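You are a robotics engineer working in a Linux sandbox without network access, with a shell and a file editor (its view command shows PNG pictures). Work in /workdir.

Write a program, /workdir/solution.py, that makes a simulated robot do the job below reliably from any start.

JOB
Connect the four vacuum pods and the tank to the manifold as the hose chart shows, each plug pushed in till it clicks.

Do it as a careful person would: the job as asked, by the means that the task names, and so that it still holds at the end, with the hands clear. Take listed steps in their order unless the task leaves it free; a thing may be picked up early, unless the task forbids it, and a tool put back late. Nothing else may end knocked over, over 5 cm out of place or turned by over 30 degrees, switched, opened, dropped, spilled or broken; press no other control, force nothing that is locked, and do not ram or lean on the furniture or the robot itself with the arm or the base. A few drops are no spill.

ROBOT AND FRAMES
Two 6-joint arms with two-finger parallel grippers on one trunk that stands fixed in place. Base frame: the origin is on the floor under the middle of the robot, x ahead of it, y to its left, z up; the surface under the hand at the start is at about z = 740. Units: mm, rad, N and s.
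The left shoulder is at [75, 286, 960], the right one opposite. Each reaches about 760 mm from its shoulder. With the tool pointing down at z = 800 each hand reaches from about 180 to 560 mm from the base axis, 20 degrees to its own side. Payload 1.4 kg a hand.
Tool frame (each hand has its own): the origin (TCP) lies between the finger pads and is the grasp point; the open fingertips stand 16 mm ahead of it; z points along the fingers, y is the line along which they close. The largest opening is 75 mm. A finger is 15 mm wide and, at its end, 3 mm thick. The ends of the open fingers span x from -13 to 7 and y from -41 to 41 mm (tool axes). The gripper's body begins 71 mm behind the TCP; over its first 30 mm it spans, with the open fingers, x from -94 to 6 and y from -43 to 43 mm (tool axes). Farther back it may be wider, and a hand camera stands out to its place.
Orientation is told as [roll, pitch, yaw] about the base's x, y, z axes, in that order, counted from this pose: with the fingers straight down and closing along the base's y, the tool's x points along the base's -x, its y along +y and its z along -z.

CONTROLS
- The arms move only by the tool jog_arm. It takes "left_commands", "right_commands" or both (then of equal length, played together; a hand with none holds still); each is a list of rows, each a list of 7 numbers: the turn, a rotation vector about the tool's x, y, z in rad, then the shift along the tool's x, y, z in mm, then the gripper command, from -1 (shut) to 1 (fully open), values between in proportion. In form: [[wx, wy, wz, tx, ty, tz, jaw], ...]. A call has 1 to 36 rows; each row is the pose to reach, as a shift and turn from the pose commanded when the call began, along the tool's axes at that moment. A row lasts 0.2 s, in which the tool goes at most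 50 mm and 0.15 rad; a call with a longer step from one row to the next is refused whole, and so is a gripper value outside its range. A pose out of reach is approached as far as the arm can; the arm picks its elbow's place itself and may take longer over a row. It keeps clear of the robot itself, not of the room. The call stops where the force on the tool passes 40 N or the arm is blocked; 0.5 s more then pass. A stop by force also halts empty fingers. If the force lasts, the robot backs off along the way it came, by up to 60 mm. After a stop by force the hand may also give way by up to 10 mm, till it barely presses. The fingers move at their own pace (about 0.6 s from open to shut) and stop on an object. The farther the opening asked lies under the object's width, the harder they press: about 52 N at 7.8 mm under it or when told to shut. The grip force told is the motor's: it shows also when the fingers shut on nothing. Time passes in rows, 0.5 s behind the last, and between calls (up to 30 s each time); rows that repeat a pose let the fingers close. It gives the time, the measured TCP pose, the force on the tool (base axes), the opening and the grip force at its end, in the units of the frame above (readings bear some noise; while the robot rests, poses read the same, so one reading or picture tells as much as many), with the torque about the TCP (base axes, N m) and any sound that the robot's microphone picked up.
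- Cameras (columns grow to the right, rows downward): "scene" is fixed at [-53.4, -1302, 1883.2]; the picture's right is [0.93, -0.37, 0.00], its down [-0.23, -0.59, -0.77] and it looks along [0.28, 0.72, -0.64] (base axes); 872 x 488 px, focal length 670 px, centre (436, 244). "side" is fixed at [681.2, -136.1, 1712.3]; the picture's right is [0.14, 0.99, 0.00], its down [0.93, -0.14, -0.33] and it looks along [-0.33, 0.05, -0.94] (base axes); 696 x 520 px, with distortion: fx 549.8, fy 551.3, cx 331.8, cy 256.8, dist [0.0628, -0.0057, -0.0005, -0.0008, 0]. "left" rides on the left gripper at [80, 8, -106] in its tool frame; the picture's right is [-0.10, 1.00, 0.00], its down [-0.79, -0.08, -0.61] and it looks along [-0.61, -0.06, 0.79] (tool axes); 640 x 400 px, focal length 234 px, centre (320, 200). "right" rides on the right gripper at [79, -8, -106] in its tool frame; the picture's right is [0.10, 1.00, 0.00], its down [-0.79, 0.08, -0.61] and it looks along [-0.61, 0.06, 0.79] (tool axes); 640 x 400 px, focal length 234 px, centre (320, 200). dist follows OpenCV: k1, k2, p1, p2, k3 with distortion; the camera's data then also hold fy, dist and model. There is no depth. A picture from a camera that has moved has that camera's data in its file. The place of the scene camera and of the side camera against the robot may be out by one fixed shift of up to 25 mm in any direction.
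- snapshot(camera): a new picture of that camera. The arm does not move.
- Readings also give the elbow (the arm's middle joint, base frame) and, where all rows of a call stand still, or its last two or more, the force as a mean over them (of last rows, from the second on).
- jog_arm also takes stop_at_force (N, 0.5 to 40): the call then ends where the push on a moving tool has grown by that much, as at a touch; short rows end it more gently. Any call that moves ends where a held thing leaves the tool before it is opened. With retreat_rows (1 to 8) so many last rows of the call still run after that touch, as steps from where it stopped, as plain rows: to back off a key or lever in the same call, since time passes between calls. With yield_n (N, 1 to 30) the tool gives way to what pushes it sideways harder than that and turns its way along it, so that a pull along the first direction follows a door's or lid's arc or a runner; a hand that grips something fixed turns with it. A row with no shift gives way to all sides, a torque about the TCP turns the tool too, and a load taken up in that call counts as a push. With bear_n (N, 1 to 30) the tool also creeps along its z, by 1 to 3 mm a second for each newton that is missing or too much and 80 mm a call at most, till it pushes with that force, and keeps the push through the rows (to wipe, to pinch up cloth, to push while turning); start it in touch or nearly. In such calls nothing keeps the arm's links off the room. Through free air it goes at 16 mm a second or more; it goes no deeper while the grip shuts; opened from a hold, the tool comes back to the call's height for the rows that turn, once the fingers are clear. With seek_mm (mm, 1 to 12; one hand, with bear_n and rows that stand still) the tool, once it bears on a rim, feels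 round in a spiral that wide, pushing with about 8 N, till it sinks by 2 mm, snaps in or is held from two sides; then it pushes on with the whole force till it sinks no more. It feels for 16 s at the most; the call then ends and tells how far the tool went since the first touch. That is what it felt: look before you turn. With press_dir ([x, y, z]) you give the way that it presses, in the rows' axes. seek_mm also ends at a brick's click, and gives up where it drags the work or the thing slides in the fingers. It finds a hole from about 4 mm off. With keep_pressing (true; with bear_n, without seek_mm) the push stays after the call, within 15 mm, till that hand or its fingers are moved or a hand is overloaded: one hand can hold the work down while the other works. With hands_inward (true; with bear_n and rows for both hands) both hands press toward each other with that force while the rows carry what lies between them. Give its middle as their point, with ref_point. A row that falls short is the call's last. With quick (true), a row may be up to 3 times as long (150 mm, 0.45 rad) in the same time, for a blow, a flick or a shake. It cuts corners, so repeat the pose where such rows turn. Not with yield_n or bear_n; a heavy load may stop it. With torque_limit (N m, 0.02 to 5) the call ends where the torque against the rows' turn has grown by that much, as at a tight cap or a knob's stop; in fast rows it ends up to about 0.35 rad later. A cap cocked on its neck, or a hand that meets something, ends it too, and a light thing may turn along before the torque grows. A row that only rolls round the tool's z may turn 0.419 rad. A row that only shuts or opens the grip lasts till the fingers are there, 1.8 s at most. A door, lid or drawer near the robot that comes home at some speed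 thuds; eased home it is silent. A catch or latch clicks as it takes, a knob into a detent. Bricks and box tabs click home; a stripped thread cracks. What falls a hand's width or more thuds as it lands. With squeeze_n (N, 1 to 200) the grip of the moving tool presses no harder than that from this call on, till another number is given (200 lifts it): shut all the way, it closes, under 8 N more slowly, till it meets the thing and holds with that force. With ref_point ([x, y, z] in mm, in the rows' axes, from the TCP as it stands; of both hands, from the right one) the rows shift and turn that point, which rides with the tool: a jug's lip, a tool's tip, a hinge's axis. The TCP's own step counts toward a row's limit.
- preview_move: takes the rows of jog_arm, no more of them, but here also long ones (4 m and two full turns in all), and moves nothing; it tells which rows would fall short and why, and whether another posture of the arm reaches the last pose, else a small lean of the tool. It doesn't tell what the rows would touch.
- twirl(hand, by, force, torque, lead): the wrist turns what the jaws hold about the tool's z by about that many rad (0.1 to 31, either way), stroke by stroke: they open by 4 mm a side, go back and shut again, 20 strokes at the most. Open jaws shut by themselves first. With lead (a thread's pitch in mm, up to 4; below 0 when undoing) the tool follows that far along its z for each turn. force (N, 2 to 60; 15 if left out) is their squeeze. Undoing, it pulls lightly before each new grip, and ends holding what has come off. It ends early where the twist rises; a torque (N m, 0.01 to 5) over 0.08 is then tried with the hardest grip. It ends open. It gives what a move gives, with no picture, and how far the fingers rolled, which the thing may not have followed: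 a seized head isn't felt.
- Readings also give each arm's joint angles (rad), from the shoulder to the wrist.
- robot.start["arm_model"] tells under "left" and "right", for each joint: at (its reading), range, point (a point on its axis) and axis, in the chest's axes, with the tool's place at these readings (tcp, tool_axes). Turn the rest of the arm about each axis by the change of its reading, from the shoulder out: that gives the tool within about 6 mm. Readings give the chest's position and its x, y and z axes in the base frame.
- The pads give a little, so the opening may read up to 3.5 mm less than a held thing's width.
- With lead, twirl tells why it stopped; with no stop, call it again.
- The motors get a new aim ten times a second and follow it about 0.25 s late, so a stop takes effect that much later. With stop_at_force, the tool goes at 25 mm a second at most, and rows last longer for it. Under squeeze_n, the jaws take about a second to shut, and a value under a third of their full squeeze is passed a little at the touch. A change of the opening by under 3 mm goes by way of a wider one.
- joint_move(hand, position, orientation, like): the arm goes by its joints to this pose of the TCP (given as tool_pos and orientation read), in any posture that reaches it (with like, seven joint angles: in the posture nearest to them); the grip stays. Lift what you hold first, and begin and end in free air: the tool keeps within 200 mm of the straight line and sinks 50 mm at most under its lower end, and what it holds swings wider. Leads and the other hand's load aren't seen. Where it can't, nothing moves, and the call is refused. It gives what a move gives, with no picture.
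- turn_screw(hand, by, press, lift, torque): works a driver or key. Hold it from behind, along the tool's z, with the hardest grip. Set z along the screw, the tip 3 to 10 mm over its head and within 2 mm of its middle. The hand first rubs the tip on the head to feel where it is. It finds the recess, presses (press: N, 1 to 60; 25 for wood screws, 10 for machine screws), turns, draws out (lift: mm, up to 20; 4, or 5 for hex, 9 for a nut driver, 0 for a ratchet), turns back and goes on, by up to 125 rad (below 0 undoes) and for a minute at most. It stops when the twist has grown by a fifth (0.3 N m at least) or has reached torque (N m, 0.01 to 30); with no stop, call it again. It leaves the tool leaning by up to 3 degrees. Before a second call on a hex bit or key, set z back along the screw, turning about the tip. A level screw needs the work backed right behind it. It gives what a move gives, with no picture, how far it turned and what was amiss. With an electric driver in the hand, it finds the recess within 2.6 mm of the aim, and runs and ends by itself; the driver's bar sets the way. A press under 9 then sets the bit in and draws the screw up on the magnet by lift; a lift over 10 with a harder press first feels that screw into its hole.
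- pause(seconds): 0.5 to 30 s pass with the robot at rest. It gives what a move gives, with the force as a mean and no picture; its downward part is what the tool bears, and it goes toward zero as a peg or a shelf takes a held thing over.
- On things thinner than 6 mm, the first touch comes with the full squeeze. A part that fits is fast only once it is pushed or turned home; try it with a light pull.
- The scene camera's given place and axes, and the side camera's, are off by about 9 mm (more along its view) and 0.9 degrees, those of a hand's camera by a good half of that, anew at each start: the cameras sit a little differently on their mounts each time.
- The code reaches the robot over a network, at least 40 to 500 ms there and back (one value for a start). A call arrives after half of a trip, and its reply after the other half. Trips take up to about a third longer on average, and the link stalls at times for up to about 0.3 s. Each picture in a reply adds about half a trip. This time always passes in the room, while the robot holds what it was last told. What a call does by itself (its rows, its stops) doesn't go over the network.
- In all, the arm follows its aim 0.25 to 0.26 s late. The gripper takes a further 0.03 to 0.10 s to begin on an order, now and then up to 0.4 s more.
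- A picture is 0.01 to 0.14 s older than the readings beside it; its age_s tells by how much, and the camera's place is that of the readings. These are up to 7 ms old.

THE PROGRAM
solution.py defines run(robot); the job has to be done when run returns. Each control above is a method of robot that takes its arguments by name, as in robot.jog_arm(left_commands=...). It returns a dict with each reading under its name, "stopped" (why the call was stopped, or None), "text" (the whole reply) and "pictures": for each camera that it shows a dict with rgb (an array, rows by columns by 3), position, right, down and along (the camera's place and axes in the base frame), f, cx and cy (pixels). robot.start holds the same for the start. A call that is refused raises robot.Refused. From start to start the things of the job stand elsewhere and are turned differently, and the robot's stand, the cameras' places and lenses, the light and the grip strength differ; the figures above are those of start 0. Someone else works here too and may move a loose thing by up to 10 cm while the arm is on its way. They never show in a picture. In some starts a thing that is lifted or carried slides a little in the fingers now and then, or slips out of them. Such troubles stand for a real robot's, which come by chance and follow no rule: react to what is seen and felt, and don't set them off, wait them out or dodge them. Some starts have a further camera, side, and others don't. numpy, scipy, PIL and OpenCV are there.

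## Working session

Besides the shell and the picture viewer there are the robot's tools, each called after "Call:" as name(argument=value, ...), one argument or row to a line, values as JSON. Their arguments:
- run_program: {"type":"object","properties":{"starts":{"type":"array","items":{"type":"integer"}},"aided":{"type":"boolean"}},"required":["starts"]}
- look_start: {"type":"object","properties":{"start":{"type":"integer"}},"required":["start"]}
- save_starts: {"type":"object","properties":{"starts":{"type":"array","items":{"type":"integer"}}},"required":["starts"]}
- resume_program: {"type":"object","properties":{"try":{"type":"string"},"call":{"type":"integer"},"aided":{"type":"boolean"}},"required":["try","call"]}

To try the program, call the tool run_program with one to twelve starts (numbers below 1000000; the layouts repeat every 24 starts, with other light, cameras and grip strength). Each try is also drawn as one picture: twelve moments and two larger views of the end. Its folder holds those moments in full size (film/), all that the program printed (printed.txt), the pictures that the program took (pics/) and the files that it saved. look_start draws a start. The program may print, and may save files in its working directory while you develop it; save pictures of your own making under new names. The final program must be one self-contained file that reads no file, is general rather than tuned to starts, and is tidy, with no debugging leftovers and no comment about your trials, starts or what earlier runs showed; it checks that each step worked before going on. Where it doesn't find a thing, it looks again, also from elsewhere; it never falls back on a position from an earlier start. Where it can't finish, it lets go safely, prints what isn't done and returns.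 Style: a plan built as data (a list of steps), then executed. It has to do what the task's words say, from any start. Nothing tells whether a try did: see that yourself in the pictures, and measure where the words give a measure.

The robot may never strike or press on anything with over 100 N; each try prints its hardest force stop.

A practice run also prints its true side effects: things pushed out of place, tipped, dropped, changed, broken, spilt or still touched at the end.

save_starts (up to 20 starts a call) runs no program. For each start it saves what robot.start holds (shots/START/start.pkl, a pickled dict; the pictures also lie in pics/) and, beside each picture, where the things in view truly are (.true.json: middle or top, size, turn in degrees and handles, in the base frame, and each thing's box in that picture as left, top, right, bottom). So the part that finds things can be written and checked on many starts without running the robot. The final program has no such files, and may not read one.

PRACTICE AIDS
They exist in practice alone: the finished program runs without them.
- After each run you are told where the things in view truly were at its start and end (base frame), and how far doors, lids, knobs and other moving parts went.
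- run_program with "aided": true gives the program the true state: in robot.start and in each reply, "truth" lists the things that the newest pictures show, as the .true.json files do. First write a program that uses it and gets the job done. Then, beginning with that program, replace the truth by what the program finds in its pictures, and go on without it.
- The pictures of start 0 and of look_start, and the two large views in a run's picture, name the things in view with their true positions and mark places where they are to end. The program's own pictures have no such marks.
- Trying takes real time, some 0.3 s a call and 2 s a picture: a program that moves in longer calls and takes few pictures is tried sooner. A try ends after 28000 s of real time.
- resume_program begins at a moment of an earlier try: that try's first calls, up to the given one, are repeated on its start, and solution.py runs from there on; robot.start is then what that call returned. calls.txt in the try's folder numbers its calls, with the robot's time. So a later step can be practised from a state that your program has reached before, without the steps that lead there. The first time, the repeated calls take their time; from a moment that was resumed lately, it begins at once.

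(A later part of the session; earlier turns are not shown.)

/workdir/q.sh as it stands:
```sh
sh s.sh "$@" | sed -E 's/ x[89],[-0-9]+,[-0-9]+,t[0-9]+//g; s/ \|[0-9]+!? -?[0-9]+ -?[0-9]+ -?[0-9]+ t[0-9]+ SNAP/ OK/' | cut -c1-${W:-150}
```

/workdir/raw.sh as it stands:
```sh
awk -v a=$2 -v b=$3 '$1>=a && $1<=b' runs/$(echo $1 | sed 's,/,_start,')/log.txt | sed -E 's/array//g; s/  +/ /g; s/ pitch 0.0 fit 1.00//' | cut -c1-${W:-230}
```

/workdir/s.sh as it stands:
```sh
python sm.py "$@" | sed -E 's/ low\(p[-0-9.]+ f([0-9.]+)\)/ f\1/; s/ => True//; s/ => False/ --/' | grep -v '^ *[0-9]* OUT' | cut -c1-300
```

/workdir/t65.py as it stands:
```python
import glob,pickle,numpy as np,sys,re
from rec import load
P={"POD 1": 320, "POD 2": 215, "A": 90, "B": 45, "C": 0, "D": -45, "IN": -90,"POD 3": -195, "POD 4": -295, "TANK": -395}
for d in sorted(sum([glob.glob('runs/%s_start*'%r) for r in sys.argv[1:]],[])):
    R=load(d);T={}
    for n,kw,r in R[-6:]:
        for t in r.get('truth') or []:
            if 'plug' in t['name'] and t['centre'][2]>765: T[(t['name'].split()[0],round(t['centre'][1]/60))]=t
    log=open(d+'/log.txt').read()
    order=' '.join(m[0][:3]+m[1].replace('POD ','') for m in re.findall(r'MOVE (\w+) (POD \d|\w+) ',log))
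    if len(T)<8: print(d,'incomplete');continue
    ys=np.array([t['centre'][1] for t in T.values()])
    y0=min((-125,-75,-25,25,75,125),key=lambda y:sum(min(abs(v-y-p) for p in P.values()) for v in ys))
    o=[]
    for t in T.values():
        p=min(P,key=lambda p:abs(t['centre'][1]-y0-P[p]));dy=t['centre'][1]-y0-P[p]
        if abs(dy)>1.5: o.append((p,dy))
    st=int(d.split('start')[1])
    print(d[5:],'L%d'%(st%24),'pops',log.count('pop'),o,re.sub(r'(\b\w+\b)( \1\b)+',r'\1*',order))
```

Call:
run_program(
  starts=[108,109,110,111,112,113,114,115,116,117,118,119],
  aided=true,
)

```text
start 108: the program ran to its end; ended at 658 s after 474 calls; force stops 1, the hardest at 40 N; side effects: none; picture: runs/035_start108/film.png
truly, at the start (base frame, mm): red hose middle [341.0, -79.0, 744.0]; red hose plug middle [333.0, 183.0, 747.0], turned 106.0 degrees; red hose plug middle [337.0, -340.0, 747.0], turned 88.0 degrees; yellow hose middle [220.0, -78.0, 744.0]; yellow hose plug middle [199.0, 183.0, 747.0], turned 18.0 degrees; yellow hose plug middle [241.0, -339.0, 747.0], turned 152.0 degrees; green hose middle [427.0, -50.0, 744.0]; green hose plug middle [426.0, 211.0, 747.0], turned 131.0 degrees; green hose plug middle [429.0, -312.0, 747.0], turned 61.0 degrees; blue hose middle [361.0, 46.0, 744.0]; blue hose plug middle [353.0, 307.0, 747.0], turned 171.0 degrees; blue hose plug middle [354.0, -215.0, 747.0], turned 158.0 degrees; black hose middle [287.0, 74.0, 744.0]; black hose plug middle [265.0, 335.0, 747.0], turned 133.0 degrees; black hose plug middle [310.0, -187.0, 747.0], turned 67.0 degrees; hose chart middle [704.0, -73.0, 873.0], turned -86.0 degrees
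truly, at the end (base frame, mm): red hose middle [338.0, -28.0, 754.0]; red hose plug middle [456.0, 115.0, 771.0], turned -6.0 degrees; red hose plug middle [457.0, -170.0, 772.0], turned 120.0 degrees; yellow hose middle [335.0, 208.0, 756.0]; yellow hose plug middle [457.0, 345.0, 772.0], turned 59.0 degrees; yellow hose plug middle [456.0, 70.0, 771.0], turned -142.0 degrees; green hose middle [350.0, -147.0, 756.0]; green hose plug middle [456.0, 25.0, 771.0], turned -32.0 degrees; green hose plug middle [457.0, -270.0, 771.0], turned -146.0 degrees; blue hose middle [334.0, 110.0, 754.0]; blue hose plug middle [457.0, 240.0, 772.0], turned 48.0 degrees; blue hose plug middle [456.0, -20.0, 771.0], turned -109.0 degrees; black hose middle [345.0, -199.0, 757.0]; black hose plug middle [457.0, -65.0, 772.0], turned -28.0 degrees; black hose plug middle [457.0, -369.0, 772.0], turned -159.0 degrees

start 109: the program ran to its end; ended at 604 s after 427 calls; force stops 0; side effects: none; picture: runs/035_start109/film.png
truly, at the start (base frame, mm): red hose middle [369.0, -202.0, 744.0]; red hose plug middle [376.0, 60.0, 747.0], turned 71.0 degrees; red hose plug middle [357.0, -463.0, 747.0], turned 66.0 degrees; yellow hose middle [295.0, -142.0, 746.0]; yellow hose plug middle [341.0, 115.0, 748.0], turned -105.0 degrees; yellow hose plug middle [285.0, -402.0, 747.0], turned 116.0 degrees; green hose middle [436.0, -41.0, 744.0]; green hose plug middle [383.0, 214.0, 747.0], turned 96.0 degrees; green hose plug middle [476.0, -299.0, 747.0], turned 67.0 degrees; blue hose middle [432.0, -84.0, 746.0]; blue hose plug middle [436.0, 178.0, 747.0], turned -163.0 degrees; blue hose plug middle [420.0, -345.0, 747.0], turned 83.0 degrees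; black hose middle [291.0, -66.0, 745.0]; black hose plug middle [262.0, 191.0, 747.0], turned 96.0 degrees; black hose plug middle [256.0, -321.0, 748.0], turned -110.0 degrees
truly, at the end (base frame, mm): red hose middle [388.0, -127.0, 755.0]; red hose plug middle [507.0, 15.0, 772.0], turned -11.0 degrees; red hose plug middle [507.0, -270.0, 772.0], turned 128.0 degrees; yellow hose middle [385.0, 107.0, 756.0]; yellow hose plug middle [507.0, 245.0, 772.0], turned 62.0 degrees; yellow hose plug middle [507.0, -30.0, 771.0], turned -125.0 degrees; green hose middle [389.0, -221.0, 756.0]; green hose plug middle [507.0, -75.0, 772.0], turned 28.0 degrees; green hose plug middle [507.0, -370.0, 772.0], turned -157.0 degrees; blue hose middle [383.0, 9.0, 754.0]; blue hose plug middle [506.0, 140.0, 771.0], turned 32.0 degrees; blue hose plug middle [507.0, -120.0, 772.0], turned 147.0 degrees; black hose middle [391.0, -316.0, 756.0]; black hose plug middle [507.0, -165.0, 772.0], turned -13.0 degrees; black hose plug middle [506.0, -470.0, 771.0], turned -142.0 degrees

start 110: the program ran to its end; ended at 800 s after 512 calls; force stops 0; side effects: none; picture: runs/035_start110/film.png
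truly, at the start (base frame, mm): red hose middle [389.0, -106.0, 746.0]; red hose plug middle [458.0, 146.0, 748.0], turned -107.0 degrees; red hose plug middle [333.0, -362.0, 747.0], turned 82.0 degrees; yellow hose middle [273.0, -38.0, 744.0]; yellow hose plug middle [267.0, 224.0, 747.0], turned 15.0 degrees; yellow hose plug middle [280.0, -299.0, 747.0], turned 149.0 degrees; green hose middle [421.0, 10.0, 744.0]; green hose plug middle [408.0, 271.0, 747.0], turned 91.0 degrees; green hose plug middle [405.0, -250.0, 747.0], turned 53.0 degrees; blue hose middle [353.0, 82.0, 744.0]; blue hose plug middle [339.0, 343.0, 747.0], turned 82.0 degrees; blue hose plug middle [386.0, -177.0, 748.0], turned -80.0 degrees; black hose middle [402.0, 136.0, 754.0]; black hose plug middle [366.0, 390.0, 747.0], turned 168.0 degrees; black hose plug middle [506.0, -85.0, 811.0], turned 90.0 degrees
truly, at the end (base frame, mm): red hose middle [353.0, 1.0, 756.0]; red hose plug middle [457.0, 165.0, 772.0], turned 88.0 degrees; red hose plug middle [457.0, -120.0, 772.0], turned 55.0 degrees; yellow hose middle [335.0, 258.0, 755.0]; yellow hose plug middle [456.0, 395.0, 771.0], turned 0.0 degrees; yellow hose plug middle [457.0, 120.0, 772.0], turned -137.0 degrees; green hose middle [358.0, -46.0, 759.0]; green hose plug middle [457.0, 76.0, 772.0], turned 89.0 degrees; green hose plug middle [457.0, -220.0, 772.0], turned 146.0 degrees; blue hose middle [342.0, 134.0, 754.0]; blue hose plug middle [457.0, 290.0, 772.0], turned 82.0 degrees; blue hose plug middle [456.0, 29.0, 772.0], turned -100.0 degrees; black hose middle [363.0, -133.0, 762.0]; black hose plug middle [457.0, -14.0, 772.0], turned -23.0 degrees; black hose plug middle [457.0, -319.0, 772.0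], turned -101.0 degrees

start 111: the program ran to its end; ended at 630 s after 443 calls; force stops 0; side effects: none; picture: runs/035_start111/film.png
truly, at the start (base frame, mm): red hose middle [418.0, -134.0, 744.0]; red hose plug middle [400.0, 127.0, 747.0], turned 66.0 degrees; red hose plug middle [437.0, -395.0, 747.0], turned 86.0 degrees; yellow hose middle [328.0, -149.0, 744.0]; yellow hose plug middle [310.0, 112.0, 747.0], turned 17.0 degrees; yellow hose plug middle [345.0, -411.0, 747.0], turned 151.0 degrees; green hose middle [479.0, -99.0, 744.0]; green hose plug middle [477.0, 162.0, 747.0], turned 128.0 degrees; green hose plug middle [484.0, -360.0, 747.0], turned 123.0 degrees; blue hose middle [432.0, 35.0, 746.0]; blue hose plug middle [446.0, 296.0, 747.0], turned 94.0 degrees; blue hose plug middle [441.0, -226.0, 747.0], turned 99.0 degrees; black hose middle [419.0, 140.0, 744.0]; black hose plug middle [361.0, 394.0, 747.0], turned 129.0 degrees; black hose plug middle [502.0, -106.0, 748.0], turned -64.0 degrees
truly, at the end (base frame, mm): red hose middle [388.0, -34.0, 754.0]; red hose plug middle [507.0, 115.0, 772.0], turned 80.0 degrees; red hose plug middle [506.0, -170.0, 771.0], turned -166.0 degrees; yellow hose middle [386.0, 210.0, 756.0]; yellow hose plug middle [506.0, 346.0, 772.0], turned -59.0 degrees; yellow hose plug middle [507.0, 70.0, 772.0], turned -153.0 degrees; green hose middle [394.0, -118.0, 757.0]; green hose plug middle [507.0, 25.0, 772.0], turned 79.0 degrees; green hose plug middle [507.0, -270.0, 772.0], turned 70.0 degrees; blue hose middle [384.0, 111.0, 754.0]; blue hose plug middle [507.0, 240.0, 772.0], turned 58.0 degrees; blue hose plug middle [507.0, -20.0, 772.0], turned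 170.0 degrees; black hose middle [390.0, -217.0, 758.0]; black hose plug middle [507.0, -65.0, 772.0], turned -90.0 degrees; black hose plug middle [507.0, -370.0, 772.0], turned -91.0 degrees

start 112: the program ran to its end; ended at 626 s after 407 calls; force stops 3, the hardest at 47 N; side effects: none; picture: runs/035_start112/film.png
truly, at the start (base frame, mm): red hose middle [393.0, -181.0, 745.0]; red hose plug middle [351.0, 74.0, 748.0], turned -71.0 degrees; red hose plug middle [391.0, -441.0, 747.0], turned 88.0 degrees; yellow hose middle [252.0, -171.0, 744.0]; yellow hose plug middle [242.0, 91.0, 747.0], turned 47.0 degrees; yellow hose plug middle [260.0, -432.0, 747.0], turned 97.0 degrees; green hose middle [421.0, -94.0, 744.0]; green hose plug middle [439.0, 167.0, 747.0], turned 87.0 degrees; green hose plug middle [407.0, -355.0, 747.0], turned 76.0 degrees; blue hose middle [393.0, 45.0, 744.0]; blue hose plug middle [436.0, 303.0, 747.0], turned 107.0 degrees; blue hose plug middle [350.0, -212.0, 747.0], turned 101.0 degrees; black hose middle [266.0, -80.0, 744.0]; black hose plug middle [258.0, 182.0, 747.0], turned 100.0 degrees; black hose plug middle [274.0, -342.0, 747.0], turned 86.0 degrees; hose chart middle [670.0, -53.0, 873.0], turned -94.0 degrees
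truly, at the end (base frame, mm): red hose middle [337.0, -78.0, 755.0]; red hose plug middle [457.0, 65.0, 772.0], turned -75.0 degrees; red hose plug middle [457.0, -220.0, 772.0], turned -95.0 degrees; yellow hose middle [335.0, 157.0, 756.0]; yellow hose plug middle [456.0, 294.0, 771.0], turned 74.0 degrees; yellow hose plug middle [457.0, 20.0, 772.0], turned 103.0 degrees; green hose middle [339.0, -172.0, 756.0]; green hose plug middle [457.0, -25.0, 772.0], turned 84.0 degrees; green hose plug middle [457.0, -320.0, 772.0], turned -93.0 degrees; blue hose middle [334.0, 59.0, 754.0]; blue hose plug middle [456.0, 190.0, 771.0], turned 52.0 degrees; blue hose plug middle [457.0, -70.0, 772.0], turned 94.0 degrees; black hose middle [341.0, -267.0, 758.0]; black hose plug middle [457.0, -115.0, 772.0], turned -64.0 degrees; black hose plug middle [457.0, -420.0, 772.0], turned -97.0 degrees

start 113: the program ran to its end; ended at 757 s after 492 calls; force stops 1, the hardest at 40 N; side effects: none; picture: runs/035_start113/film.png
truly, at the start (base frame, mm): red hose middle [378.0, -8.0, 744.0]; red hose plug middle [438.0, 246.0, 747.0], turned 122.0 degrees; red hose plug middle [319.0, -263.0, 747.0], turned 140.0 degrees; yellow hose middle [286.0, -233.0, 744.0]; yellow hose plug middle [303.0, 28.0, 747.0], turned 72.0 degrees; yellow hose plug middle [274.0, -494.0, 747.0], turned 115.0 degrees; green hose middle [412.0, -167.0, 744.0]; green hose plug middle [434.0, 94.0, 747.0], turned 118.0 degrees; green hose plug middle [391.0, -428.0, 747.0], turned 62.0 degrees; blue hose middle [366.0, -15.0, 746.0]; blue hose plug middle [346.0, 245.0, 747.0], turned 64.0 degrees; blue hose plug middle [388.0, -276.0, 747.0], turned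 109.0 degrees; black hose middle [264.0, -102.0, 746.0]; black hose plug middle [251.0, 159.0, 747.0], turned 124.0 degrees; black hose plug middle [307.0, -360.0, 748.0], turned -77.0 degrees; hose chart middle [694.0, -159.0, 873.0], turned -81.0 degrees
truly, at the end (base frame, mm): red hose middle [339.0, -121.0, 756.0]; red hose plug middle [457.0, 15.0, 772.0], turned 76.0 degrees; red hose plug middle [457.0, -270.0, 771.0], turned -146.0 degrees; yellow hose middle [336.0, 103.0, 757.0]; yellow hose plug middle [457.0, 245.0, 772.0], turned 39.0 degrees; yellow hose plug middle [457.0, -30.0, 772.0], turned -90.0 degrees; green hose middle [339.0, -222.0, 757.0]; green hose plug middle [457.0, -75.0, 772.0], turned 43.0 degrees; green hose plug middle [457.0, -370.0, 772.0], turned -109.0 degrees; blue hose middle [334.0, 7.0, 755.0]; blue hose plug middle [457.0, 140.0, 772.0], turned 68.0 degrees; blue hose plug middle [457.0, -120.0, 771.0], turned 126.0 degrees; black hose middle [341.0, -313.0, 757.0]; black hose plug middle [457.0, -165.0, 772.0], turned 81.0 degrees; black hose plug middle [457.0, -470.0, 772.0], turned -114.0 degrees

start 114: the program ran to its end; ended at 790 s after 446 calls; force stops 0; side effects: none; picture: runs/035_start114/film.png
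truly, at the start (base frame, mm): red hose middle [335.0, -54.0, 745.0]; red hose plug middle [294.0, 200.0, 748.0], turned -179.0 degrees; red hose plug middle [451.0, -281.0, 751.0], turned 39.0 degrees; yellow hose middle [267.0, -128.0, 744.0]; yellow hose plug middle [249.0, 133.0, 747.0], turned 17.0 degrees; yellow hose plug middle [284.0, -390.0, 747.0], turned 151.0 degrees; green hose middle [466.0, -174.0, 744.0]; green hose plug middle [451.0, 87.0, 747.0], turned 118.0 degrees; green hose plug middle [486.0, -434.0, 747.0], turned 106.0 degrees; blue hose middle [428.0, -37.0, 746.0]; blue hose plug middle [418.0, 218.0, 747.0], turned 41.0 degrees; blue hose plug middle [506.0, -284.0, 748.0], turned -69.0 degrees; black hose middle [373.0, -191.0, 746.0]; black hose plug middle [350.0, 69.0, 747.0], turned 102.0 degrees; black hose plug middle [399.0, -451.0, 747.0], turned 90.0 degrees
truly, at the end (base frame, mm): red hose middle [389.0, -121.0, 755.0]; red hose plug middle [507.0, 15.0, 772.0], turned 90.0 degrees; red hose plug middle [507.0, -270.0, 772.0], turned 90.0 degrees; yellow hose middle [385.0, 107.0, 756.0]; yellow hose plug middle [506.0, 245.0, 771.0], turned 42.0 degrees; yellow hose plug middle [506.0, -30.0, 771.0], turned -171.0 degrees; green hose middle [389.0, -224.0, 756.0]; green hose plug middle [507.0, -75.0, 772.0], turned 90.0 degrees; green hose plug middle [507.0, -370.0, 772.0], turned -88.0 degrees; blue hose middle [402.0, -28.0, 759.0]; blue hose plug middle [507.0, 140.0, 772.0], turned 87.0 degrees; blue hose plug middle [507.0, -121.0, 772.0], turned 109.0 degrees; black hose middle [398.0, -297.0, 759.0]; black hose plug middle [507.0, -165.0, 772.0], turned 94.0 degrees; black hose plug middle [507.0, -470.0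, 772.0], turned -112.0 degrees

start 115: the program ran to its end; ended at 891 s after 553 calls; force stops 3, the hardest at 40 N; side effects: none; picture: runs/035_start115/film.png
truly, at the start (base frame, mm): red hose middle [332.0, -83.0, 744.0]; red hose plug middle [335.0, 179.0, 747.0], turned 91.0 degrees; red hose plug middle [330.0, -345.0, 747.0], turned 85.0 degrees; yellow hose middle [227.0, -100.0, 744.0]; yellow hose plug middle [217.0, 161.0, 747.0], turned 15.0 degrees; yellow hose plug middle [236.0, -362.0, 747.0], turned 150.0 degrees; green hose middle [415.0, -104.0, 746.0]; green hose plug middle [385.0, 155.0, 747.0], turned -64.0 degrees; green hose plug middle [415.0, -365.0, 747.0], turned 60.0 degrees; blue hose middle [374.0, -60.0, 744.0]; blue hose plug middle [373.0, 202.0, 747.0], turned 95.0 degrees; blue hose plug middle [375.0, -322.0, 747.0], turned 101.0 degrees; black hose middle [418.0, 8.0, 744.0]; black hose plug middle [434.0, 269.0, 747.0], turned 155.0 degrees; black hose plug middle [389.0, -251.0, 747.0], turned 95.0 degrees
truly, at the end (base frame, mm): red hose middle [341.0, -135.0, 758.0]; red hose plug middle [457.0, 15.0, 772.0], turned 67.0 degrees; red hose plug middle [457.0, -270.0, 772.0], turned -159.0 degrees; yellow hose middle [335.0, 108.0, 755.0]; yellow hose plug middle [457.0, 245.0, 772.0], turned 56.0 degrees; yellow hose plug middle [456.0, -30.0, 771.0], turned -143.0 degrees; green hose middle [344.0, -244.0, 755.0]; green hose plug middle [457.0, -75.0, 772.0], turned -80.0 degrees; green hose plug middle [456.0, -370.0, 771.0], turned 136.0 degrees; blue hose middle [340.0, -10.0, 753.0]; blue hose plug middle [457.0, 140.0, 772.0], turned 61.0 degrees; blue hose plug middle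 [457.0, -120.0, 772.0], turned 133.0 degrees; black hose middle [373.0, -279.0, 758.0]; black hose plug middle [457.0, -164.0, 772.0], turned -103.0 degrees; black hose plug middle [457.0, -470.0, 772.0], turned -91.0 degrees

start 116: the program ran to its end; ended at 706 s after 397 calls; force stops 0; side effects: none; picture: runs/035_start116/film.png
truly, at the start (base frame, mm): red hose middle [393.0, 18.0, 744.0]; red hose plug middle [452.0, 268.0, 748.0], turned -114.0 degrees; red hose plug middle [386.0, -242.0, 747.0], turned 79.0 degrees; yellow hose middle [249.0, -11.0, 744.0]; yellow hose plug middle [244.0, 251.0, 747.0], turned 14.0 degrees; yellow hose plug middle [254.0, -273.0, 747.0], turned 148.0 degrees; green hose middle [372.0, 94.0, 746.0]; green hose plug middle [358.0, 353.0, 747.0], turned 149.0 degrees; green hose plug middle [426.0, -161.0, 747.0], turned -80.0 degrees; blue hose middle [435.0, 177.0, 744.0]; blue hose plug middle [441.0, 438.0, 747.0], turned 55.0 degrees; blue hose plug middle [435.0, -85.0, 747.0], turned 86.0 degrees; black hose middle [326.0, 170.0, 744.0]; black hose plug middle [364.0, 428.0, 747.0], turned 42.0 degrees; black hose plug middle [293.0, -90.0, 747.0], turned 74.0 degrees
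truly, at the end (base frame, mm): red hose middle [361.0, 38.0, 758.0]; red hose plug middle [457.0, 215.0, 772.0], turned -78.0 degrees; red hose plug middle [457.0, -70.0, 772.0], turned 111.0 degrees; yellow hose middle [335.0, 309.0, 757.0]; yellow hose plug middle [457.0, 445.0, 772.0], turned 43.0 degrees; yellow hose plug middle [457.0, 170.0, 772.0], turned -113.0 degrees; green hose middle [343.0, -14.0, 756.0]; green hose plug middle [457.0, 125.0, 772.0], turned 88.0 degrees; green hose plug middle [457.0, -170.0, 771.0], turned 145.0 degrees; blue hose middle [357.0, 166.0, 761.0]; blue hose plug middle [456.0, 340.0, 772.0], turned 80.0 degrees; blue hose plug middle [457.0, 80.0, 772.0], turned -103.0 degrees; black hose middle [349.0, -93.0, 760.0]; black hose plug middle [457.0, 36.0, 772.0], turned -86.0 degrees; black hose plug middle [457.0, -269.0, 772.0], turned 138.0 degrees

start 117: the program ran to its end; ended at 533 s after 384 calls; force stops 0; side effects: none; picture: runs/035_start117/film.png
truly, at the start (base frame, mm): red hose middle [395.0, -113.0, 744.0]; red hose plug middle [399.0, 148.0, 747.0], turned 79.0 degrees; red hose plug middle [406.0, -374.0, 747.0], turned 90.0 degrees; yellow hose middle [284.0, -83.0, 744.0]; yellow hose plug middle [317.0, 177.0, 747.0], turned 6.0 degrees; yellow hose plug middle [250.0, -342.0, 747.0], turned 140.0 degrees; green hose middle [440.0, -87.0, 745.0]; green hose plug middle [457.0, 174.0, 748.0], turned -98.0 degrees; green hose plug middle [453.0, -347.0, 747.0], turned 70.0 degrees; blue hose middle [461.0, 11.0, 744.0]; blue hose plug middle [428.0, 269.0, 747.0], turned 39.0 degrees; blue hose plug middle [491.0, -247.0, 747.0], turned 96.0 degrees; black hose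 middle [353.0, -46.0, 744.0]; black hose plug middle [362.0, 216.0, 747.0], turned 87.0 degrees; black hose plug middle [344.0, -307.0, 747.0], turned 69.0 degrees
truly, at the end (base frame, mm): red hose middle [388.0, -83.0, 754.0]; red hose plug middle [506.0, 65.0, 771.0], turned -6.0 degrees; red hose plug middle [507.0, -220.0, 772.0], turned -163.0 degrees; yellow hose middle [385.0, 160.0, 757.0]; yellow hose plug middle [507.0, 295.0, 772.0], turned 86.0 degrees; yellow hose plug middle [506.0, 21.0, 772.0], turned 141.0 degrees; green hose middle [389.0, -170.0, 756.0]; green hose plug middle [507.0, -25.0, 772.0], turned 27.0 degrees; green hose plug middle [507.0, -319.0, 772.0], turned 141.0 degrees; blue hose middle [383.0, 61.0, 754.0]; blue hose plug middle [507.0, 190.0, 772.0], turned 56.0 degrees; blue hose plug middle [507.0, -70.0, 772.0], turned 124.0 degrees; black hose middle [391.0, -266.0, 758.0]; black hose plug middle [507.0, -115.0, 772.0], turned 20.0 degrees; black hose plug middle [507.0, -420.0, 772.0], turned -167.0 degrees

start 118: the program ran to its end; ended at 737 s after 431 calls; force stops 1, the hardest at 52 N; side effects: none; picture: runs/035_start118/film.png
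truly, at the start (base frame, mm): red hose middle [322.0, -102.0, 745.0]; red hose plug middle [353.0, 157.0, 747.0], turned 98.0 degrees; red hose plug middle [267.0, -356.0, 748.0], turned -112.0 degrees; yellow hose middle [288.0, -175.0, 744.0]; yellow hose plug middle [262.0, 85.0, 747.0], turned 62.0 degrees; yellow hose plug middle [318.0, -435.0, 747.0], turned 135.0 degrees; green hose middle [427.0, -53.0, 745.0]; green hose plug middle [385.0, 204.0, 748.0], turned -72.0 degrees; green hose plug middle [441.0, -314.0, 747.0], turned 40.0 degrees; blue hose middle [405.0, 81.0, 744.0]; blue hose plug middle [450.0, 339.0, 747.0], turned -145.0 degrees; blue hose plug middle [365.0, -177.0, 747.0], turned 99.0 degrees; black hose middle [312.0, 56.0, 745.0]; black hose plug middle [354.0, 314.0, 747.0], turned 93.0 degrees; black hose plug middle [239.0, -193.0, 748.0], turned -117.0 degrees
truly, at the end (base frame, mm): red hose middle [337.0, -79.0, 756.0]; red hose plug middle [457.0, 65.0, 772.0], turned -35.0 degrees; red hose plug middle [456.0, -220.0, 771.0], turned -165.0 degrees; yellow hose middle [335.0, 158.0, 757.0]; yellow hose plug middle [457.0, 295.0, 772.0], turned 83.0 degrees; yellow hose plug middle [455.0, 20.0, 771.0], turned -155.0 degrees; green hose middle [340.0, -169.0, 755.0]; green hose plug middle [457.0, -25.0, 772.0], turned -8.0 degrees; green hose plug middle [457.0, -320.0, 772.0], turned -135.0 degrees; blue hose middle [334.0, 62.0, 753.0]; blue hose plug middle [457.0, 190.0, 771.0], turned 47.0 degrees; blue hose plug middle [456.0, -70.0, 771.0], turned -142.0 degrees; black hose middle [341.0, -266.0, 757.0]; black hose plug middle [457.0, -115.0, 772.0], turned 36.0 degrees; black hose plug middle [457.0, -419.0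, 772.0], turned -127.0 degrees

start 119: the program ran to its end; ended at 602 s after 440 calls; force stops 0; side effects: none; picture: runs/035_start119/film.png
truly, at the start (base frame, mm): red hose middle [288.0, -16.0, 744.0]; red hose plug middle [261.0, 244.0, 747.0], turned 98.0 degrees; red hose plug middle [315.0, -277.0, 747.0], turned 91.0 degrees; yellow hose middle [200.0, 57.0, 744.0]; yellow hose plug middle [213.0, 318.0, 747.0], turned 10.0 degrees; yellow hose plug middle [186.0, -205.0, 747.0], turned 144.0 degrees; green hose middle [378.0, 106.0, 744.0]; green hose plug middle [370.0, 368.0, 747.0], turned 132.0 degrees; green hose plug middle [386.0, -156.0, 747.0], turned 62.0 degrees; blue hose middle [312.0, 212.0, 744.0]; blue hose plug middle [300.0, 473.0, 747.0], turned 54.0 degrees; blue hose plug middle [324.0, -50.0, 747.0], turned 118.0 degrees; black hose middle [236.0, 172.0, 744.0]; black hose plug middle [225.0, 434.0, 747.0], turned 130.0 degrees; black hose plug middle [247.0, -89.0, 747.0], turned 65.0 degrees; hose chart middle [634.0, 139.0, 873.0], turned -83.0 degrees
truly, at the end (base frame, mm): red hose middle [288.0, 72.0, 756.0]; red hose plug middle [407.0, 215.0, 772.0], turned -5.0 degrees; red hose plug middle [407.0, -70.0, 771.0], turned 158.0 degrees; yellow hose middle [285.0, 308.0, 755.0]; yellow hose plug middle [406.0, 445.0, 771.0], turned -1.0 degrees; yellow hose plug middle [407.0, 170.0, 772.0], turned -168.0 degrees; green hose middle [290.0, -21.0, 755.0]; green hose plug middle [407.0, 125.0, 772.0], turned 67.0 degrees; green hose plug middle [407.0, -170.0, 772.0], turned -175.0 degrees; blue hose middle [286.0, 214.0, 754.0]; blue hose plug middle [406.0, 340.0, 771.0], turned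 -16.0 degrees; blue hose plug middle [407.0, 80.0, 772.0], turned -96.0 degrees; black hose middle [291.0, -115.0, 757.0]; black hose plug middle [407.0, 35.0, 772.0], turned -86.0 degrees; black hose plug middle [407.0, -270.0, 772.0], turned -136.0 degrees
```

```bash
cd /workdir; python t65.py 035; grep -l Traceback runs/035*/log.txt; sh q.sh 035_start118; grep -n -B8 -A3 "STOPPED" runs/035_start118/log.txt | sed -E 's/array//g; s/  +/ /g' | cut -c1-220
```

```text
035_start108 L12 pops 1 [] gre4 greC blu2 bluD redA red3 blaTANK greC blaTANK blaIN yel1* yelB
035_start109 L13 pops 0 [] gre4 greC blu2 bluD redA red3 yel1 yelB* blaTANK blaIN
035_start110 L14 pops 1 [] gre4 blaTANK* blaIN greC red3 redA greC redA blu2 bluD* yel1 yelB bluD*
035_start111 L15 pops 0 [] gre4 greC blu2 bluD blaTANK* blaIN redA red3 yel1* yelB
035_start112 L16 pops 0 [] gre4 greC blu2 bluD redA red3 blaTANK* blaIN yel1* yelB
035_start113 L17 pops 1 [] gre4 greC red3 redA blu2 bluD red3* yel1* yelB blaTANK blaIN
035_start114 L18 pops 0 [] gre4 greC* blu2 bluD blaTANK blaIN greC red3 redA yel1* yelB
035_start115 L19 pops 2 [] blaTANK gre4 greC blaTANK blu2 bluD redA red3 blaIN blaTANK* blaIN blaTANK redA red3* yel1* yelB
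035_start116 L20 pops 0 [] blu2 bluD* red3 redA gre4 greC blaTANK* blaIN yel1 yelB
035_start117 L21 pops 0 [] blu2 bluD gre4 greC redA red3 blaTANK blaIN* yel1 yelB
035_start118 L22 pops 0 [] gre4 greC redA red3 bluD blu2* blaTANK* blaIN yel1* yelB
035_start119 L23 pops 0 [] gre4 greC bluD blu2 red3 redA blaTANK* blaIN yel1* yelB*
== 035_start118
27@47 green POD 4 R f0.74 g14.0 off-1.9 OK
55@93 green C R f0.86 g13.6 off-0.3 OK
83@137 red A R f0.89 g14.1 off0.89 OK
111@188 red POD 3 R f0.88 g13.6 off0.81 OK
139@237 blue D L f0.61 g14.0 off-0.5 OK
167@290 blue POD 2 L Piece LAY f0.82 g4.30 --
186@321 blue POD 2 L f0.86 g13.9 off-0.5 OK
214@362 black TANK R LAY f0.63 g13.8 off-15. --
231@393 black TANK R f0.77 g13.8 off-0.8 OK
256@433 black IN R f0.46 g13.7 off1.44 OK
281@473 yellow POD 1 R LAY f0.97 g14.1 off-8.2 STOPF MISS MISS --
298@503 yellow POD 1 L f0.93 g14.1 off0.81 |313 -1 0 1 t92 x6,0,0,t91 SNAP
324@545 yellow B L f0.84 g14.0 off1.91 |339 0 1 2 t97 x6,0,-3,t97 SNAP
 [P1 14 9] [P2 14 8] [D 14 8] [A 14 8] [C 14 9] [IN 13 8] [P3 13 8] [P4 14 9] [TANK 13 8] 431 736 END [] 22
173-281 473 seen yellow (221 87 100 0.78) (313 -428 -80 0.77) 
174-281 473 option POD 1 6.14 6 Plug [147.7 26.0 0.0 -0.7]
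175-281 473 MOVE yellow POD 1 right Plug yellow [221.0 87.0 747.4] yaw 100.0 pitch 0.0 fit 0.78 TO [147.7 26.0 0.0 -0.7] 6.14
176-284 482 high yellow [222.0 90.0 747.4] yaw 104.6 pitch 0.0 fit 0.77 (0.15, 0, 0, False)
177-286 485 low yellow [223.0 88.2 747.9] yaw 97.0 pitch 3.8 fit 0.97 0.06 TRUE 240 83 747 t90
178-289 489 down [ 0.4 -1.5 2.3] TRUE 241 83 747 t90
179-290 490 gap 14.10
180-291 490 grip yellow [-2.9 -0.0 12.9] yaw 180.0 pitch 4.2 fit 0.97 -> yellow [-2.9 -0.0 12.9] yaw 180.0 pitch 4.2 fit 0.97 -8.20
181:293 496 STOPPED stopped in row 6 (right hand): the force on the tool passed its limit at 52 N (the readings are from after the stop); the commanded pose is now the measured one [([352.6, 84.6, 759.0, 1.0, -0.0, 0.0])
182-293 496 MISS [('right', ([370.6, 109.5, 762.3, 1.0, 0.1, 0.0]), ([-18.0, -24.9, -3.2]))]
183-295 500 MISS [('right', ([353.6, 86.7, 880.0, 1.0, -0.0, 0.0]), ([ 2.9, 3.8, -12.4]))]
184-295 500 RESULT POD 1 False False
```

```bash
cd /workdir && for s in 108 110 113 115; do W=130 sh q.sh 035_start$s | grep -v " OK$"; grep -n "pop" runs/035_start$s/log.txt | cut -c1-100; done
```

```text
== 035_start108
189@254 black TANK R f0.74 STOPF g13.9 off5.33 RE1.45 POP |208! MISS 0 0 -15 t91 STOPb x0,-1,-16,t91 x0,0,-18,t93 |220! MISS 5 2 -
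326@428 yellow POD 1 R LAY f0.90 g14.2 off-4.3 --
 [P1 14 8] [P2 13 8] [D 13 8] [A 13 8] [C 14 8] [IN 14 8] [P3 13 8] [P4 14 8] [TANK 14 7] 474 657 END [] 22
124:204 274 HEARD pop
== 035_start110
64@100 black TANK L Piece LAY f0.82 g4.00 --
189@290 red A L Piece LAY f0.84 g5.20 POP --
298@447 blue D L f0.32 --
314@471 blue D R Piece LAY f0.61 --
389@588 blue D R Piece LAY f0.57 --
402@609 blue D L f0.49 g13.8 off-6.7 RE-2.0 MISS OK MISS
 [P1 14 8] [P2 14 9] [A 13 9] [B 14 8] [C 14 8] [IN 13 8] [P3 14 8] [P4 14 9] [TANK 13 8] 512 799 END [] 25
116:199 306 HEARD pop
== 035_start113
202@293 red POD 3 R Piece LAY f0.85 g4.20 --
221@322 red POD 3 R f0.64 g13.8 off3.19 |236 MISS 1 0 -7 t104 STOPb x5,-1,-6,t107 x5,-1,-6,t106 |248 4 0 -5 t103 STOPb x6,0,-5,t10
270@393 yellow POD 1 R LAY f0.91 g13.7 off-2.1 --
 [P1 13 9] [P2 13 9] [A 14 9] [B 13 9] [C 13 9] [D 13 8] [P3 13 8] [P4 14 9] [TANK 13 8] 492 756 END [] 22
105:172 257 HEARD pop
== 035_start115
24@40 black TANK R f0.71 STOPF g13.9 off6.13 RE10.9 --
93@146 black TANK R f0.58 g4.00 low(p1.9 f0.84) BRUSH g0.40 MISS --
223@350 black IN R high:None --
231@365 black TANK R high:None --
239@378 black TANK R Piece LAY f0.82 g5.20 POP, --
345@553 red POD 3 R f0.77 g15.5 off-7.4 STOPF RE-13. --
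398@630 yellow POD 1 R LAY f0.81 g14.3 off-3.3 --
 MISS [P1 13 9] [P2 14 8] MISS [A 13 9] [C 13 8] [D 13 9] [IN 13 8] [P3 13 8] [P4 13 7] [TANK 13 9] 553 890 END [] 28
167:249 405 HEARD pop, pop
```

```bash
cd /workdir && W=200 sh raw.sh 035/108 186 250 | grep -v "near\|push" | head -40; echo; W=200 sh raw.sh 035/113 155 205 | grep -v "near\|option"; cat tv.py | head -30
```

```text
186 252 RESULT POD 3 True True
189 254 seen black (261 334 80 0.81) (303 -171 -65 0.69); yellow (236 -336 -85 0.80) 
189 254 option TANK 3.46 6 Plug None
189 254 MOVE black TANK right Plug black [ 303.0 -171.0 747.4] yaw -64.6 pitch 0.0 fit 0.69 3.46
192 260 high black [ 304.0 -174.0 747.4] yaw -73.8 pitch 0.0 fit 0.71 (0.7330382858376184, 0.42, 0, False)
194 262 low black [ 302.8 -172.1 747.2] yaw -71.4 pitch 1.5 fit 0.74 0.15 TRUE 308 -174 748 t90
197 266 down [-0.2 -0.7 -0.3] TRUE 308 -175 748 t90
198 267 STOPPED stopped in row 1 (right hand): the force on the tool passed its limit at 40 N (the readings are from after the stop); the commanded pose is now the measured one [([ 296.5, -163.7, 758.
198 267 gap 13.90
199 267 grip black [-0.3 -0.0 15.1] yaw -180.0 pitch 40.9 fit 0.74 -> black [-8.1 -0.1 17.4] yaw 180.0 pitch 39.6 fit 0.32 5.33
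203 270 regrip black [-5.0 1.0 14.6] yaw 180.0 pitch 41.9 fit 0.28 1.45
204 274 HEARD pop
205 274 aside ['TANK', 'IN'] [ 468.3 -368.8 771.0] black [-5.0 1.0 14.6] yaw 180.0 pitch 41.9 fit 0.28
208 277 slit False 1 [ 468.3 -368.8 771.0] black [-4.9 1.0 14.7] yaw 180.0 pitch 41.4 fit 0.26 [-40.8 -4.2 -5.5] REL -25 -5 -8 t95
212 282 MISS [('right', ([ 434.8, -369.8, 778.0, -0.0, 0.8, 0.0]), ([-16.0, 0.9, -9.2]))]
213 283 STOPPED stopped in row 6 (right hand): the arm was blocked; the commanded pose is now the measured one [([ 418.1, -369.3, 767.7, -0.1, 0.7, 0.1])]
217 290 aside ['TANK', 'IN'] [ 468.5 -368.7 771.0] black [-4.9 1.0 14.7] yaw 180.0 pitch 41.4 fit 0.26
220 293 slit False 1 [ 468.4 -368.7 771.0] black [-5.2 0.9 14.2] yaw 180.0 pitch 38.4 fit 0.25 [-41.4 -2.0 -4.8] REL -25 -2 -9 t100
224 298 MISS [('right', ([ 435.2, -369.6, 775.0, -0.0, 0.8, 0.0]), ([-13.8, 1.7, -8.9]))]
225 300 STOPPED stopped in row 8 (right hand): the arm was blocked (hand on something outside); the commanded pose is now the measured one [([ 421.7, -369.9, 765.5, -0.0, 0.7, -0.0])]
230 309 RESULT TANK True False
231 312 MISS [('right', ([ 300.0, -200.0, 1000.0, 0.0, 0.0, 0.0]), ([-11.5, -3.7, 4.6])), ('left', ([ 300.0, 200.0, 1000.0, 0.0, 0.0, 0.0]), ([ 1.2, -1.6, 0.3]))]
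233 312 seen 
236 314 seen 
239 316 seen 
242 319 seen 
242 319 CHECK ['POD 1', 'B', 'C', 'IN', 'TANK']
245 322 seen green (312 7 55 0.75); black (259 71 114 0.69) (374 -431 -60 0.78); yellow (236 -335 -85 0.80) 
245 322 option C 0.18 2 Plug None
245 322 MOVE green C right Plug green [312.0 7.0 747.4] yaw 55.4 pitch 0.0 fit 0.75 0.18
248 328 high green [322.0 15.0 747.4] yaw 60.0 pitch 0.0 fit 0.78 (0.6108652381980153, 0, 0, False)
250 330 low green [312.1 3.4 759.1] yaw 56.6 pitch 7.9 fit 0.84 0.04 TRUE 314 -3 761 t100

155 233 seen blue (348 -260 -60 0.67); yellow (256 25 89 0.76) (256 -496 -91 0.81); black (250 153 85 0.81) (289 -363 -71 0.79) 
155 233 MOVE blue D right Plug blue [ 348.0 -260.0 747.4] yaw -60.0 pitch 0.0 fit 0.67 0.00
158 239 high blue [ 350.0 -266.0 747.4] yaw -64.6 pitch 0.0 fit 0.65 (0.6108652381980153, 0, 0, False)
160 241 low blue [ 350.5 -265.6 747.3] yaw -62.8 pitch -5.6 fit 0.50 0.18 TRUE 361 -259 747 t90
163 246 down [ 5.1 -2.1 4.5] TRUE 363 -259 747 t90
164 247 STOPPED stopped in row 1 (right hand): the force on the tool passed its limit at 40 N (the readings are from after the stop); the commanded pose is now the measured one [([ 351.8, -258.7, 763.
164 247 gap 13.80
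165 247 grip blue [ 4.9 -0.0 16.0] yaw 180.0 pitch 42.5 fit 0.50 -> blue [ 7.5 0.1 15.0] yaw 180.0 pitch 41.2 fit 0.28 -7.71
169 251 regrip blue [ 1.3 -0.0 20.0] yaw 180.0 pitch 43.2 fit 0.22 0.74
170 255 MISS [('right', ([ 372.4, -162.3, 822.3, -0.0, 0.7, 0.0]), ([ -6.8, -18.8, -5.8]))]
171 255 aside ['TANK', 'D', 'B'] [ 464.4 -129.0 771.0] blue [ 1.3 -0.0 20.0] yaw 180.0 pitch 43.2 fit 0.22
172 257 HEARD pop
172 257 MISS [('right', ([ 377.2, -130.8, 785.3, -0.0, 0.7, 0.0]), ([ 2.4, 18.0, 4.6]))]
174 258 slit False 2 [ 464.6 -128.8 771.0] blue [ 2.3 0.3 17.7] yaw 180.0 pitch 41.2 fit 0.08 [-45.2 2.9 -1.0] REL -42 2 -2 t95
179 267 HEARD snap
179 267 push [5.2 2.1 1.1] snap REL 8 0 -1 t94
181 270 RESULT D True True
184 273 seen 
187 276 seen 
190 278 seen 
193 282 seen 
193 282 CHECK ['POD 1', 'B', 'IN', 'POD 3', 'TANK']
196 285 seen red ; yellow (226 25 91 0.76) (257 -495 -95 0.80); black (234 150 75 0.79) (286 -363 -75 0.79) 
199 289 seen red ; yellow (226 25 91 0.76) (257 -495 -95 0.80); black (234 150 75 0.79) (286 -363 -75 0.79) 
202 293 seen red ; yellow (226 25 91 0.76) (253 -494 -95 0.81); black (228 144 85 0.81) (286 -363 -75 0.79) 
202 293 MOVE red POD 3 right Piece red [ 433.4 -258.5 747.4] yaw 165.7 TO [-69.8 17.8 0.0 0.0] 13.45
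205 301 high red [ 441.1 -228.4 747.4] yaw 160.0 pitch 0.0 fit 0.87 (0.5, 0, 0, True)
"""tv.py 023/1:207,226 ... : the last two bench views before these calls laid flat (robot at the bottom); o = true plugs, line = detections"""
from off import *
k=.5;X,Y=np.meshgrid(np.arange(580,140,-1/k),np.arange(500,-520,-1/k),indexing='ij');W=np.stack([X,Y,0*X+745],-1)
px=lambda p:(int((500-p[1])*k),int((580-p[0])*k))
ims=[];lab=[]
for a in sys.argv[1:]:
    r,ns=a.split(':');V=views(r.replace('/','_start'))
    for n in map(int,ns.split(',')):
        high=[m for m in V if m<=n+1 and V[m]['gap']>70]
        ms=[max(m for m in high if V[m]['side']==s) for s in SIDES]
        ms=sorted(m for m in high if m>=min(ms)-1-3*0)[-2:] if 0 else ms
        out=np.zeros(X.shape+(3,),np.float32);best=np.full(X.shape,1e9)
        for m in ms:
            v=mkview(V[m]);c=v.at(v.rgb,W);d=np.linalg.norm(W-v.place,axis=-1);ok=np.isfinite(c).all(-1)&(d<best);out[ok]=c[ok];best[ok]=d[ok]
        im=np.clip(out[...,::-1]*215,0,255).astype(np.uint8).copy()
        for t in V[ms[-1]]['truth'] or []:
            if 'plug' in t['name'] and t['centre'][2]<765: cv2.circle(im,px(t['centre']),13,(255,0,255),1)
        ims.append(im);lab.append(f'{r[4:]}:{n} '+','.join(p.replace('POD ','') for p in PORTS if p in v.map.filled))
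mont(ims,3,'v/a.png',labels=lab)
```

```bash
cd /workdir && cat > t66.py <<'EOF'
import glob,re,sys,numpy as np
rows=[]
for f in sorted(sum([glob.glob('runs/%s_start*/log.txt'%r) for r in sys.argv[1:]],[])):
    cur=None;last=None
    for l in open(f):
        w=l.split()
        if len(w)<3: continue
        k=w[2]
        if k=='MOVE': mv=l;cur=None
        if k=='low': low=l
        if k=='down':
            cur=dict(f=f[5:-8],n=int(w[0]),stop=False,pop=False,miss=0,snap=False,lay=' TO ' in mv,piece='Piece' in mv or 'Rake' in mv,col=mv.split()[3],snared=False,off=None,re=None,fit=None,gap=None,clut=low.split('fit')[-1].split()[1] if 'fit' in low else '',down=[float(x) for x in re.findall(r'-?\d+\.\d*',l.split('[')[1].split(']')[0])]);rows.append(cur)
        if cur is None: continue
        if k=='STOPPED' and cur['gap'] is None: cur['stop']=True
        if k=='gap': cur['gap']=float(w[3])
        if k=='grip': cur['snared']='SNARED' in l;cur['off']=float(w[-1]);cur['fit']=float(l.split('fit')[-1].split()[0])
        if k=='regrip': cur['re']=float(w[-1])
        if k=='HEARD' and 'pop' in l: cur['pop']=True
        if k=='HEARD' and 'snap' in l: cur['snap']=True
        if k=='MISS': cur['miss']+=1
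        if k=='RESULT': cur=None
import pickle;pickle.dump(rows,open('pickrows.pkl','wb'))
print(len(rows),'picks; pops',sum(r['pop'] for r in rows))
for r in rows:
    if r['stop'] or r['pop'] or r['re'] is not None: print(r['f'].replace('_start','/'),r['n'],r['col'],'LAY'*r['lay'],'piece'*r['piece'],'STOP'*r['stop'],'SNARED'*r['snared'],'g',r['gap'],'cl',r['clut'],'dz',r['down'][2],'off',r['off'],'re',r['re'],'fit',r['fit'],'->','POP'*r['pop'],'miss%d'%r['miss'] if r['miss'] else '','ok'*r['snap'])
EOF
python t66.py 030 032 033 035 | sed -E 's/ +/ /g'
```

```text
828 picks; pops 8
030/14 70 green g 13.9 cl 0.06 dz 1.7 off -8.37 re 1.16 fit 0.17 -> ok
030/14 407 blue g 14.0 cl 0.46 dz 0.5 off -9.66 re -2.82 fit 0.08 -> miss7 
030/14 552 blue SNARED g 14.1 cl 0.57 dz -0.2 off 5.64 re 2.3 fit 0.08 -> 
030/17 260 black g 13.7 cl 0.19 dz 0.9 off -4.28 re None fit 0.38 -> POP miss4 
030/17 355 yellow STOP SNARED g 13.4 cl 0.27 dz 6.0 off -17.87 re None fit 0.09 -> 
030/27 52 green g 14.1 cl 0.05 dz 1.6 off 4.66 re -2.06 fit 0.21 -> ok
030/27 80 blue STOP g 10.0 cl 0.17 dz 6.5 off None re None fit None -> 
030/27 278 black g 13.9 cl 0.15 dz 4.1 off -22.94 re 1.1 fit 0.24 -> ok
030/27 547 yellow SNARED g 14.3 cl 0.16 dz 0.3 off -4.41 re None fit 0.17 -> POP miss4 
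030/38 198 red g 13.9 cl 0.17 dz 1.2 off -9.94 re -4.73 fit 0.21 -> ok
030/38 597 blue SNARED g 14.1 cl 0.68 dz -0.2 off -10.46 re -1.95 fit 0.14 -> miss5 
030/4 212 black g 13.9 cl 0.14 dz 0.6 off 4.88 re -0.5 fit 0.36 -> ok
030/5 137 blue g 13.9 cl 0.49 dz 7.9 off -9.41 re -0.37 fit 0.24 -> ok
030/8 217 black g 13.8 cl 0.31 dz 2.4 off -6.02 re -3.38 fit 0.16 -> ok
032/25 354 yellow LAY piece STOP g None cl 0.00 dz 3.8 off None re None fit None -> miss1 
032/25 366 yellow LAY piece STOP g None cl 0.00 dz 5.1 off None re None fit None -> miss1 
032/27 263 yellow LAY piece STOP g None cl 0.00 dz 4.3 off None re None fit None -> miss1 
032/27 318 yellow LAY piece STOP g None cl 0.00 dz 4.4 off None re None fit None -> miss1 
032/38 245 blue g 13.8 cl 0.40 dz 5.7 off -5.15 re -2.15 fit 0.13 -> ok
032/47 172 red LAY STOP g 14.2 cl 0.14 dz 4.0 off -9.27 re None fit 0.99 -> 
032/51 329 yellow LAY piece STOP g None cl 0.00 dz 4.4 off None re None fit None -> 
032/51 598 black LAY piece g 4.8 cl 0.32 dz 1.5 off None re None fit None -> POP miss3 
032/52 115 red g 14.0 cl 0.18 dz 0.6 off 6.53 re 9.45 fit 0.11 -> 
032/53 342 black g 14.2 cl 0.14 dz 2.3 off 9.85 re -4.35 fit 0.44 -> miss1 ok
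032/53 370 red g 14.1 cl 0.18 dz 0.2 off -4.84 re -0.51 fit 0.33 -> ok
032/62 274 blue STOP g 4.8 cl 0.52 dz 4.0 off None re None fit None -> 
032/65 268 yellow g 13.9 cl 0.26 dz 3.7 off -5.7 re -0.85 fit 0.39 -> ok
032/65 366 black STOP g 0.2 cl 0.39 dz 2.3 off None re None fit None -> 
032/65 463 black g 13.8 cl 0.24 dz 1.3 off 4.79 re 3.16 fit 0.46 -> ok
033/49 364 yellow LAY piece STOP g None cl 0.00 dz 3.7 off None re None fit None -> miss1 
033/51 248 red g 14.3 cl 0.12 dz 0.7 off 4.98 re -0.07 fit 0.15 -> ok
033/71 220 black g 14.0 cl 0.28 dz -0.4 off 4.54 re -5.01 fit 0.24 -> ok
033/73 230 black g 14.0 cl 0.14 dz 1.4 off -5.26 re -2.06 fit 0.18 -> ok
033/95 257 black g 14.2 cl 0.00 dz 0.9 off -1.53 re None fit 0.23 -> POP miss5 ok
035/108 197 black STOP g 13.9 cl 0.15 dz -0.3 off 5.33 re 1.45 fit 0.32 -> POP miss2 
035/109 60 green g 14.0 cl 0.32 dz 5.4 off -5.45 re -6.16 fit 0.13 -> ok
035/110 197 red LAY piece g 5.2 cl 0.02 dz 0.6 off None re None fit None -> POP 
035/110 410 blue g 13.8 cl 0.15 dz 5.7 off -6.77 re -2.02 fit 0.23 -> miss2 ok
035/112 188 black STOP g 17.8 cl 0.14 dz 0.3 off None re None fit None -> miss1 
035/112 309 yellow STOP g 13.9 cl 0.12 dz 2.9 off -1.15 re None fit 0.21 -> ok
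035/113 163 blue STOP g 13.8 cl 0.18 dz 4.5 off -7.71 re 0.74 fit 0.28 -> POP miss2 ok
035/115 32 black STOP g 13.9 cl 0.13 dz 1.8 off 6.13 re 10.98 fit 0.41 -> 
035/115 247 black LAY piece g 5.2 cl 0.00 dz 1.9 off None re None fit None -> POP 
035/115 353 red g 15.5 cl 0.01 dz 3.9 off -7.46 re -13.42 fit 0.25 -> 
035/115 375 red STOP g 14.2 cl 0.07 dz 1.1 off -1.81 re None fit 0.23 -> ok
035/117 217 black g 13.7 cl 0.11 dz 4.5 off -7.78 re -10.36 fit 0.33 -> 
```

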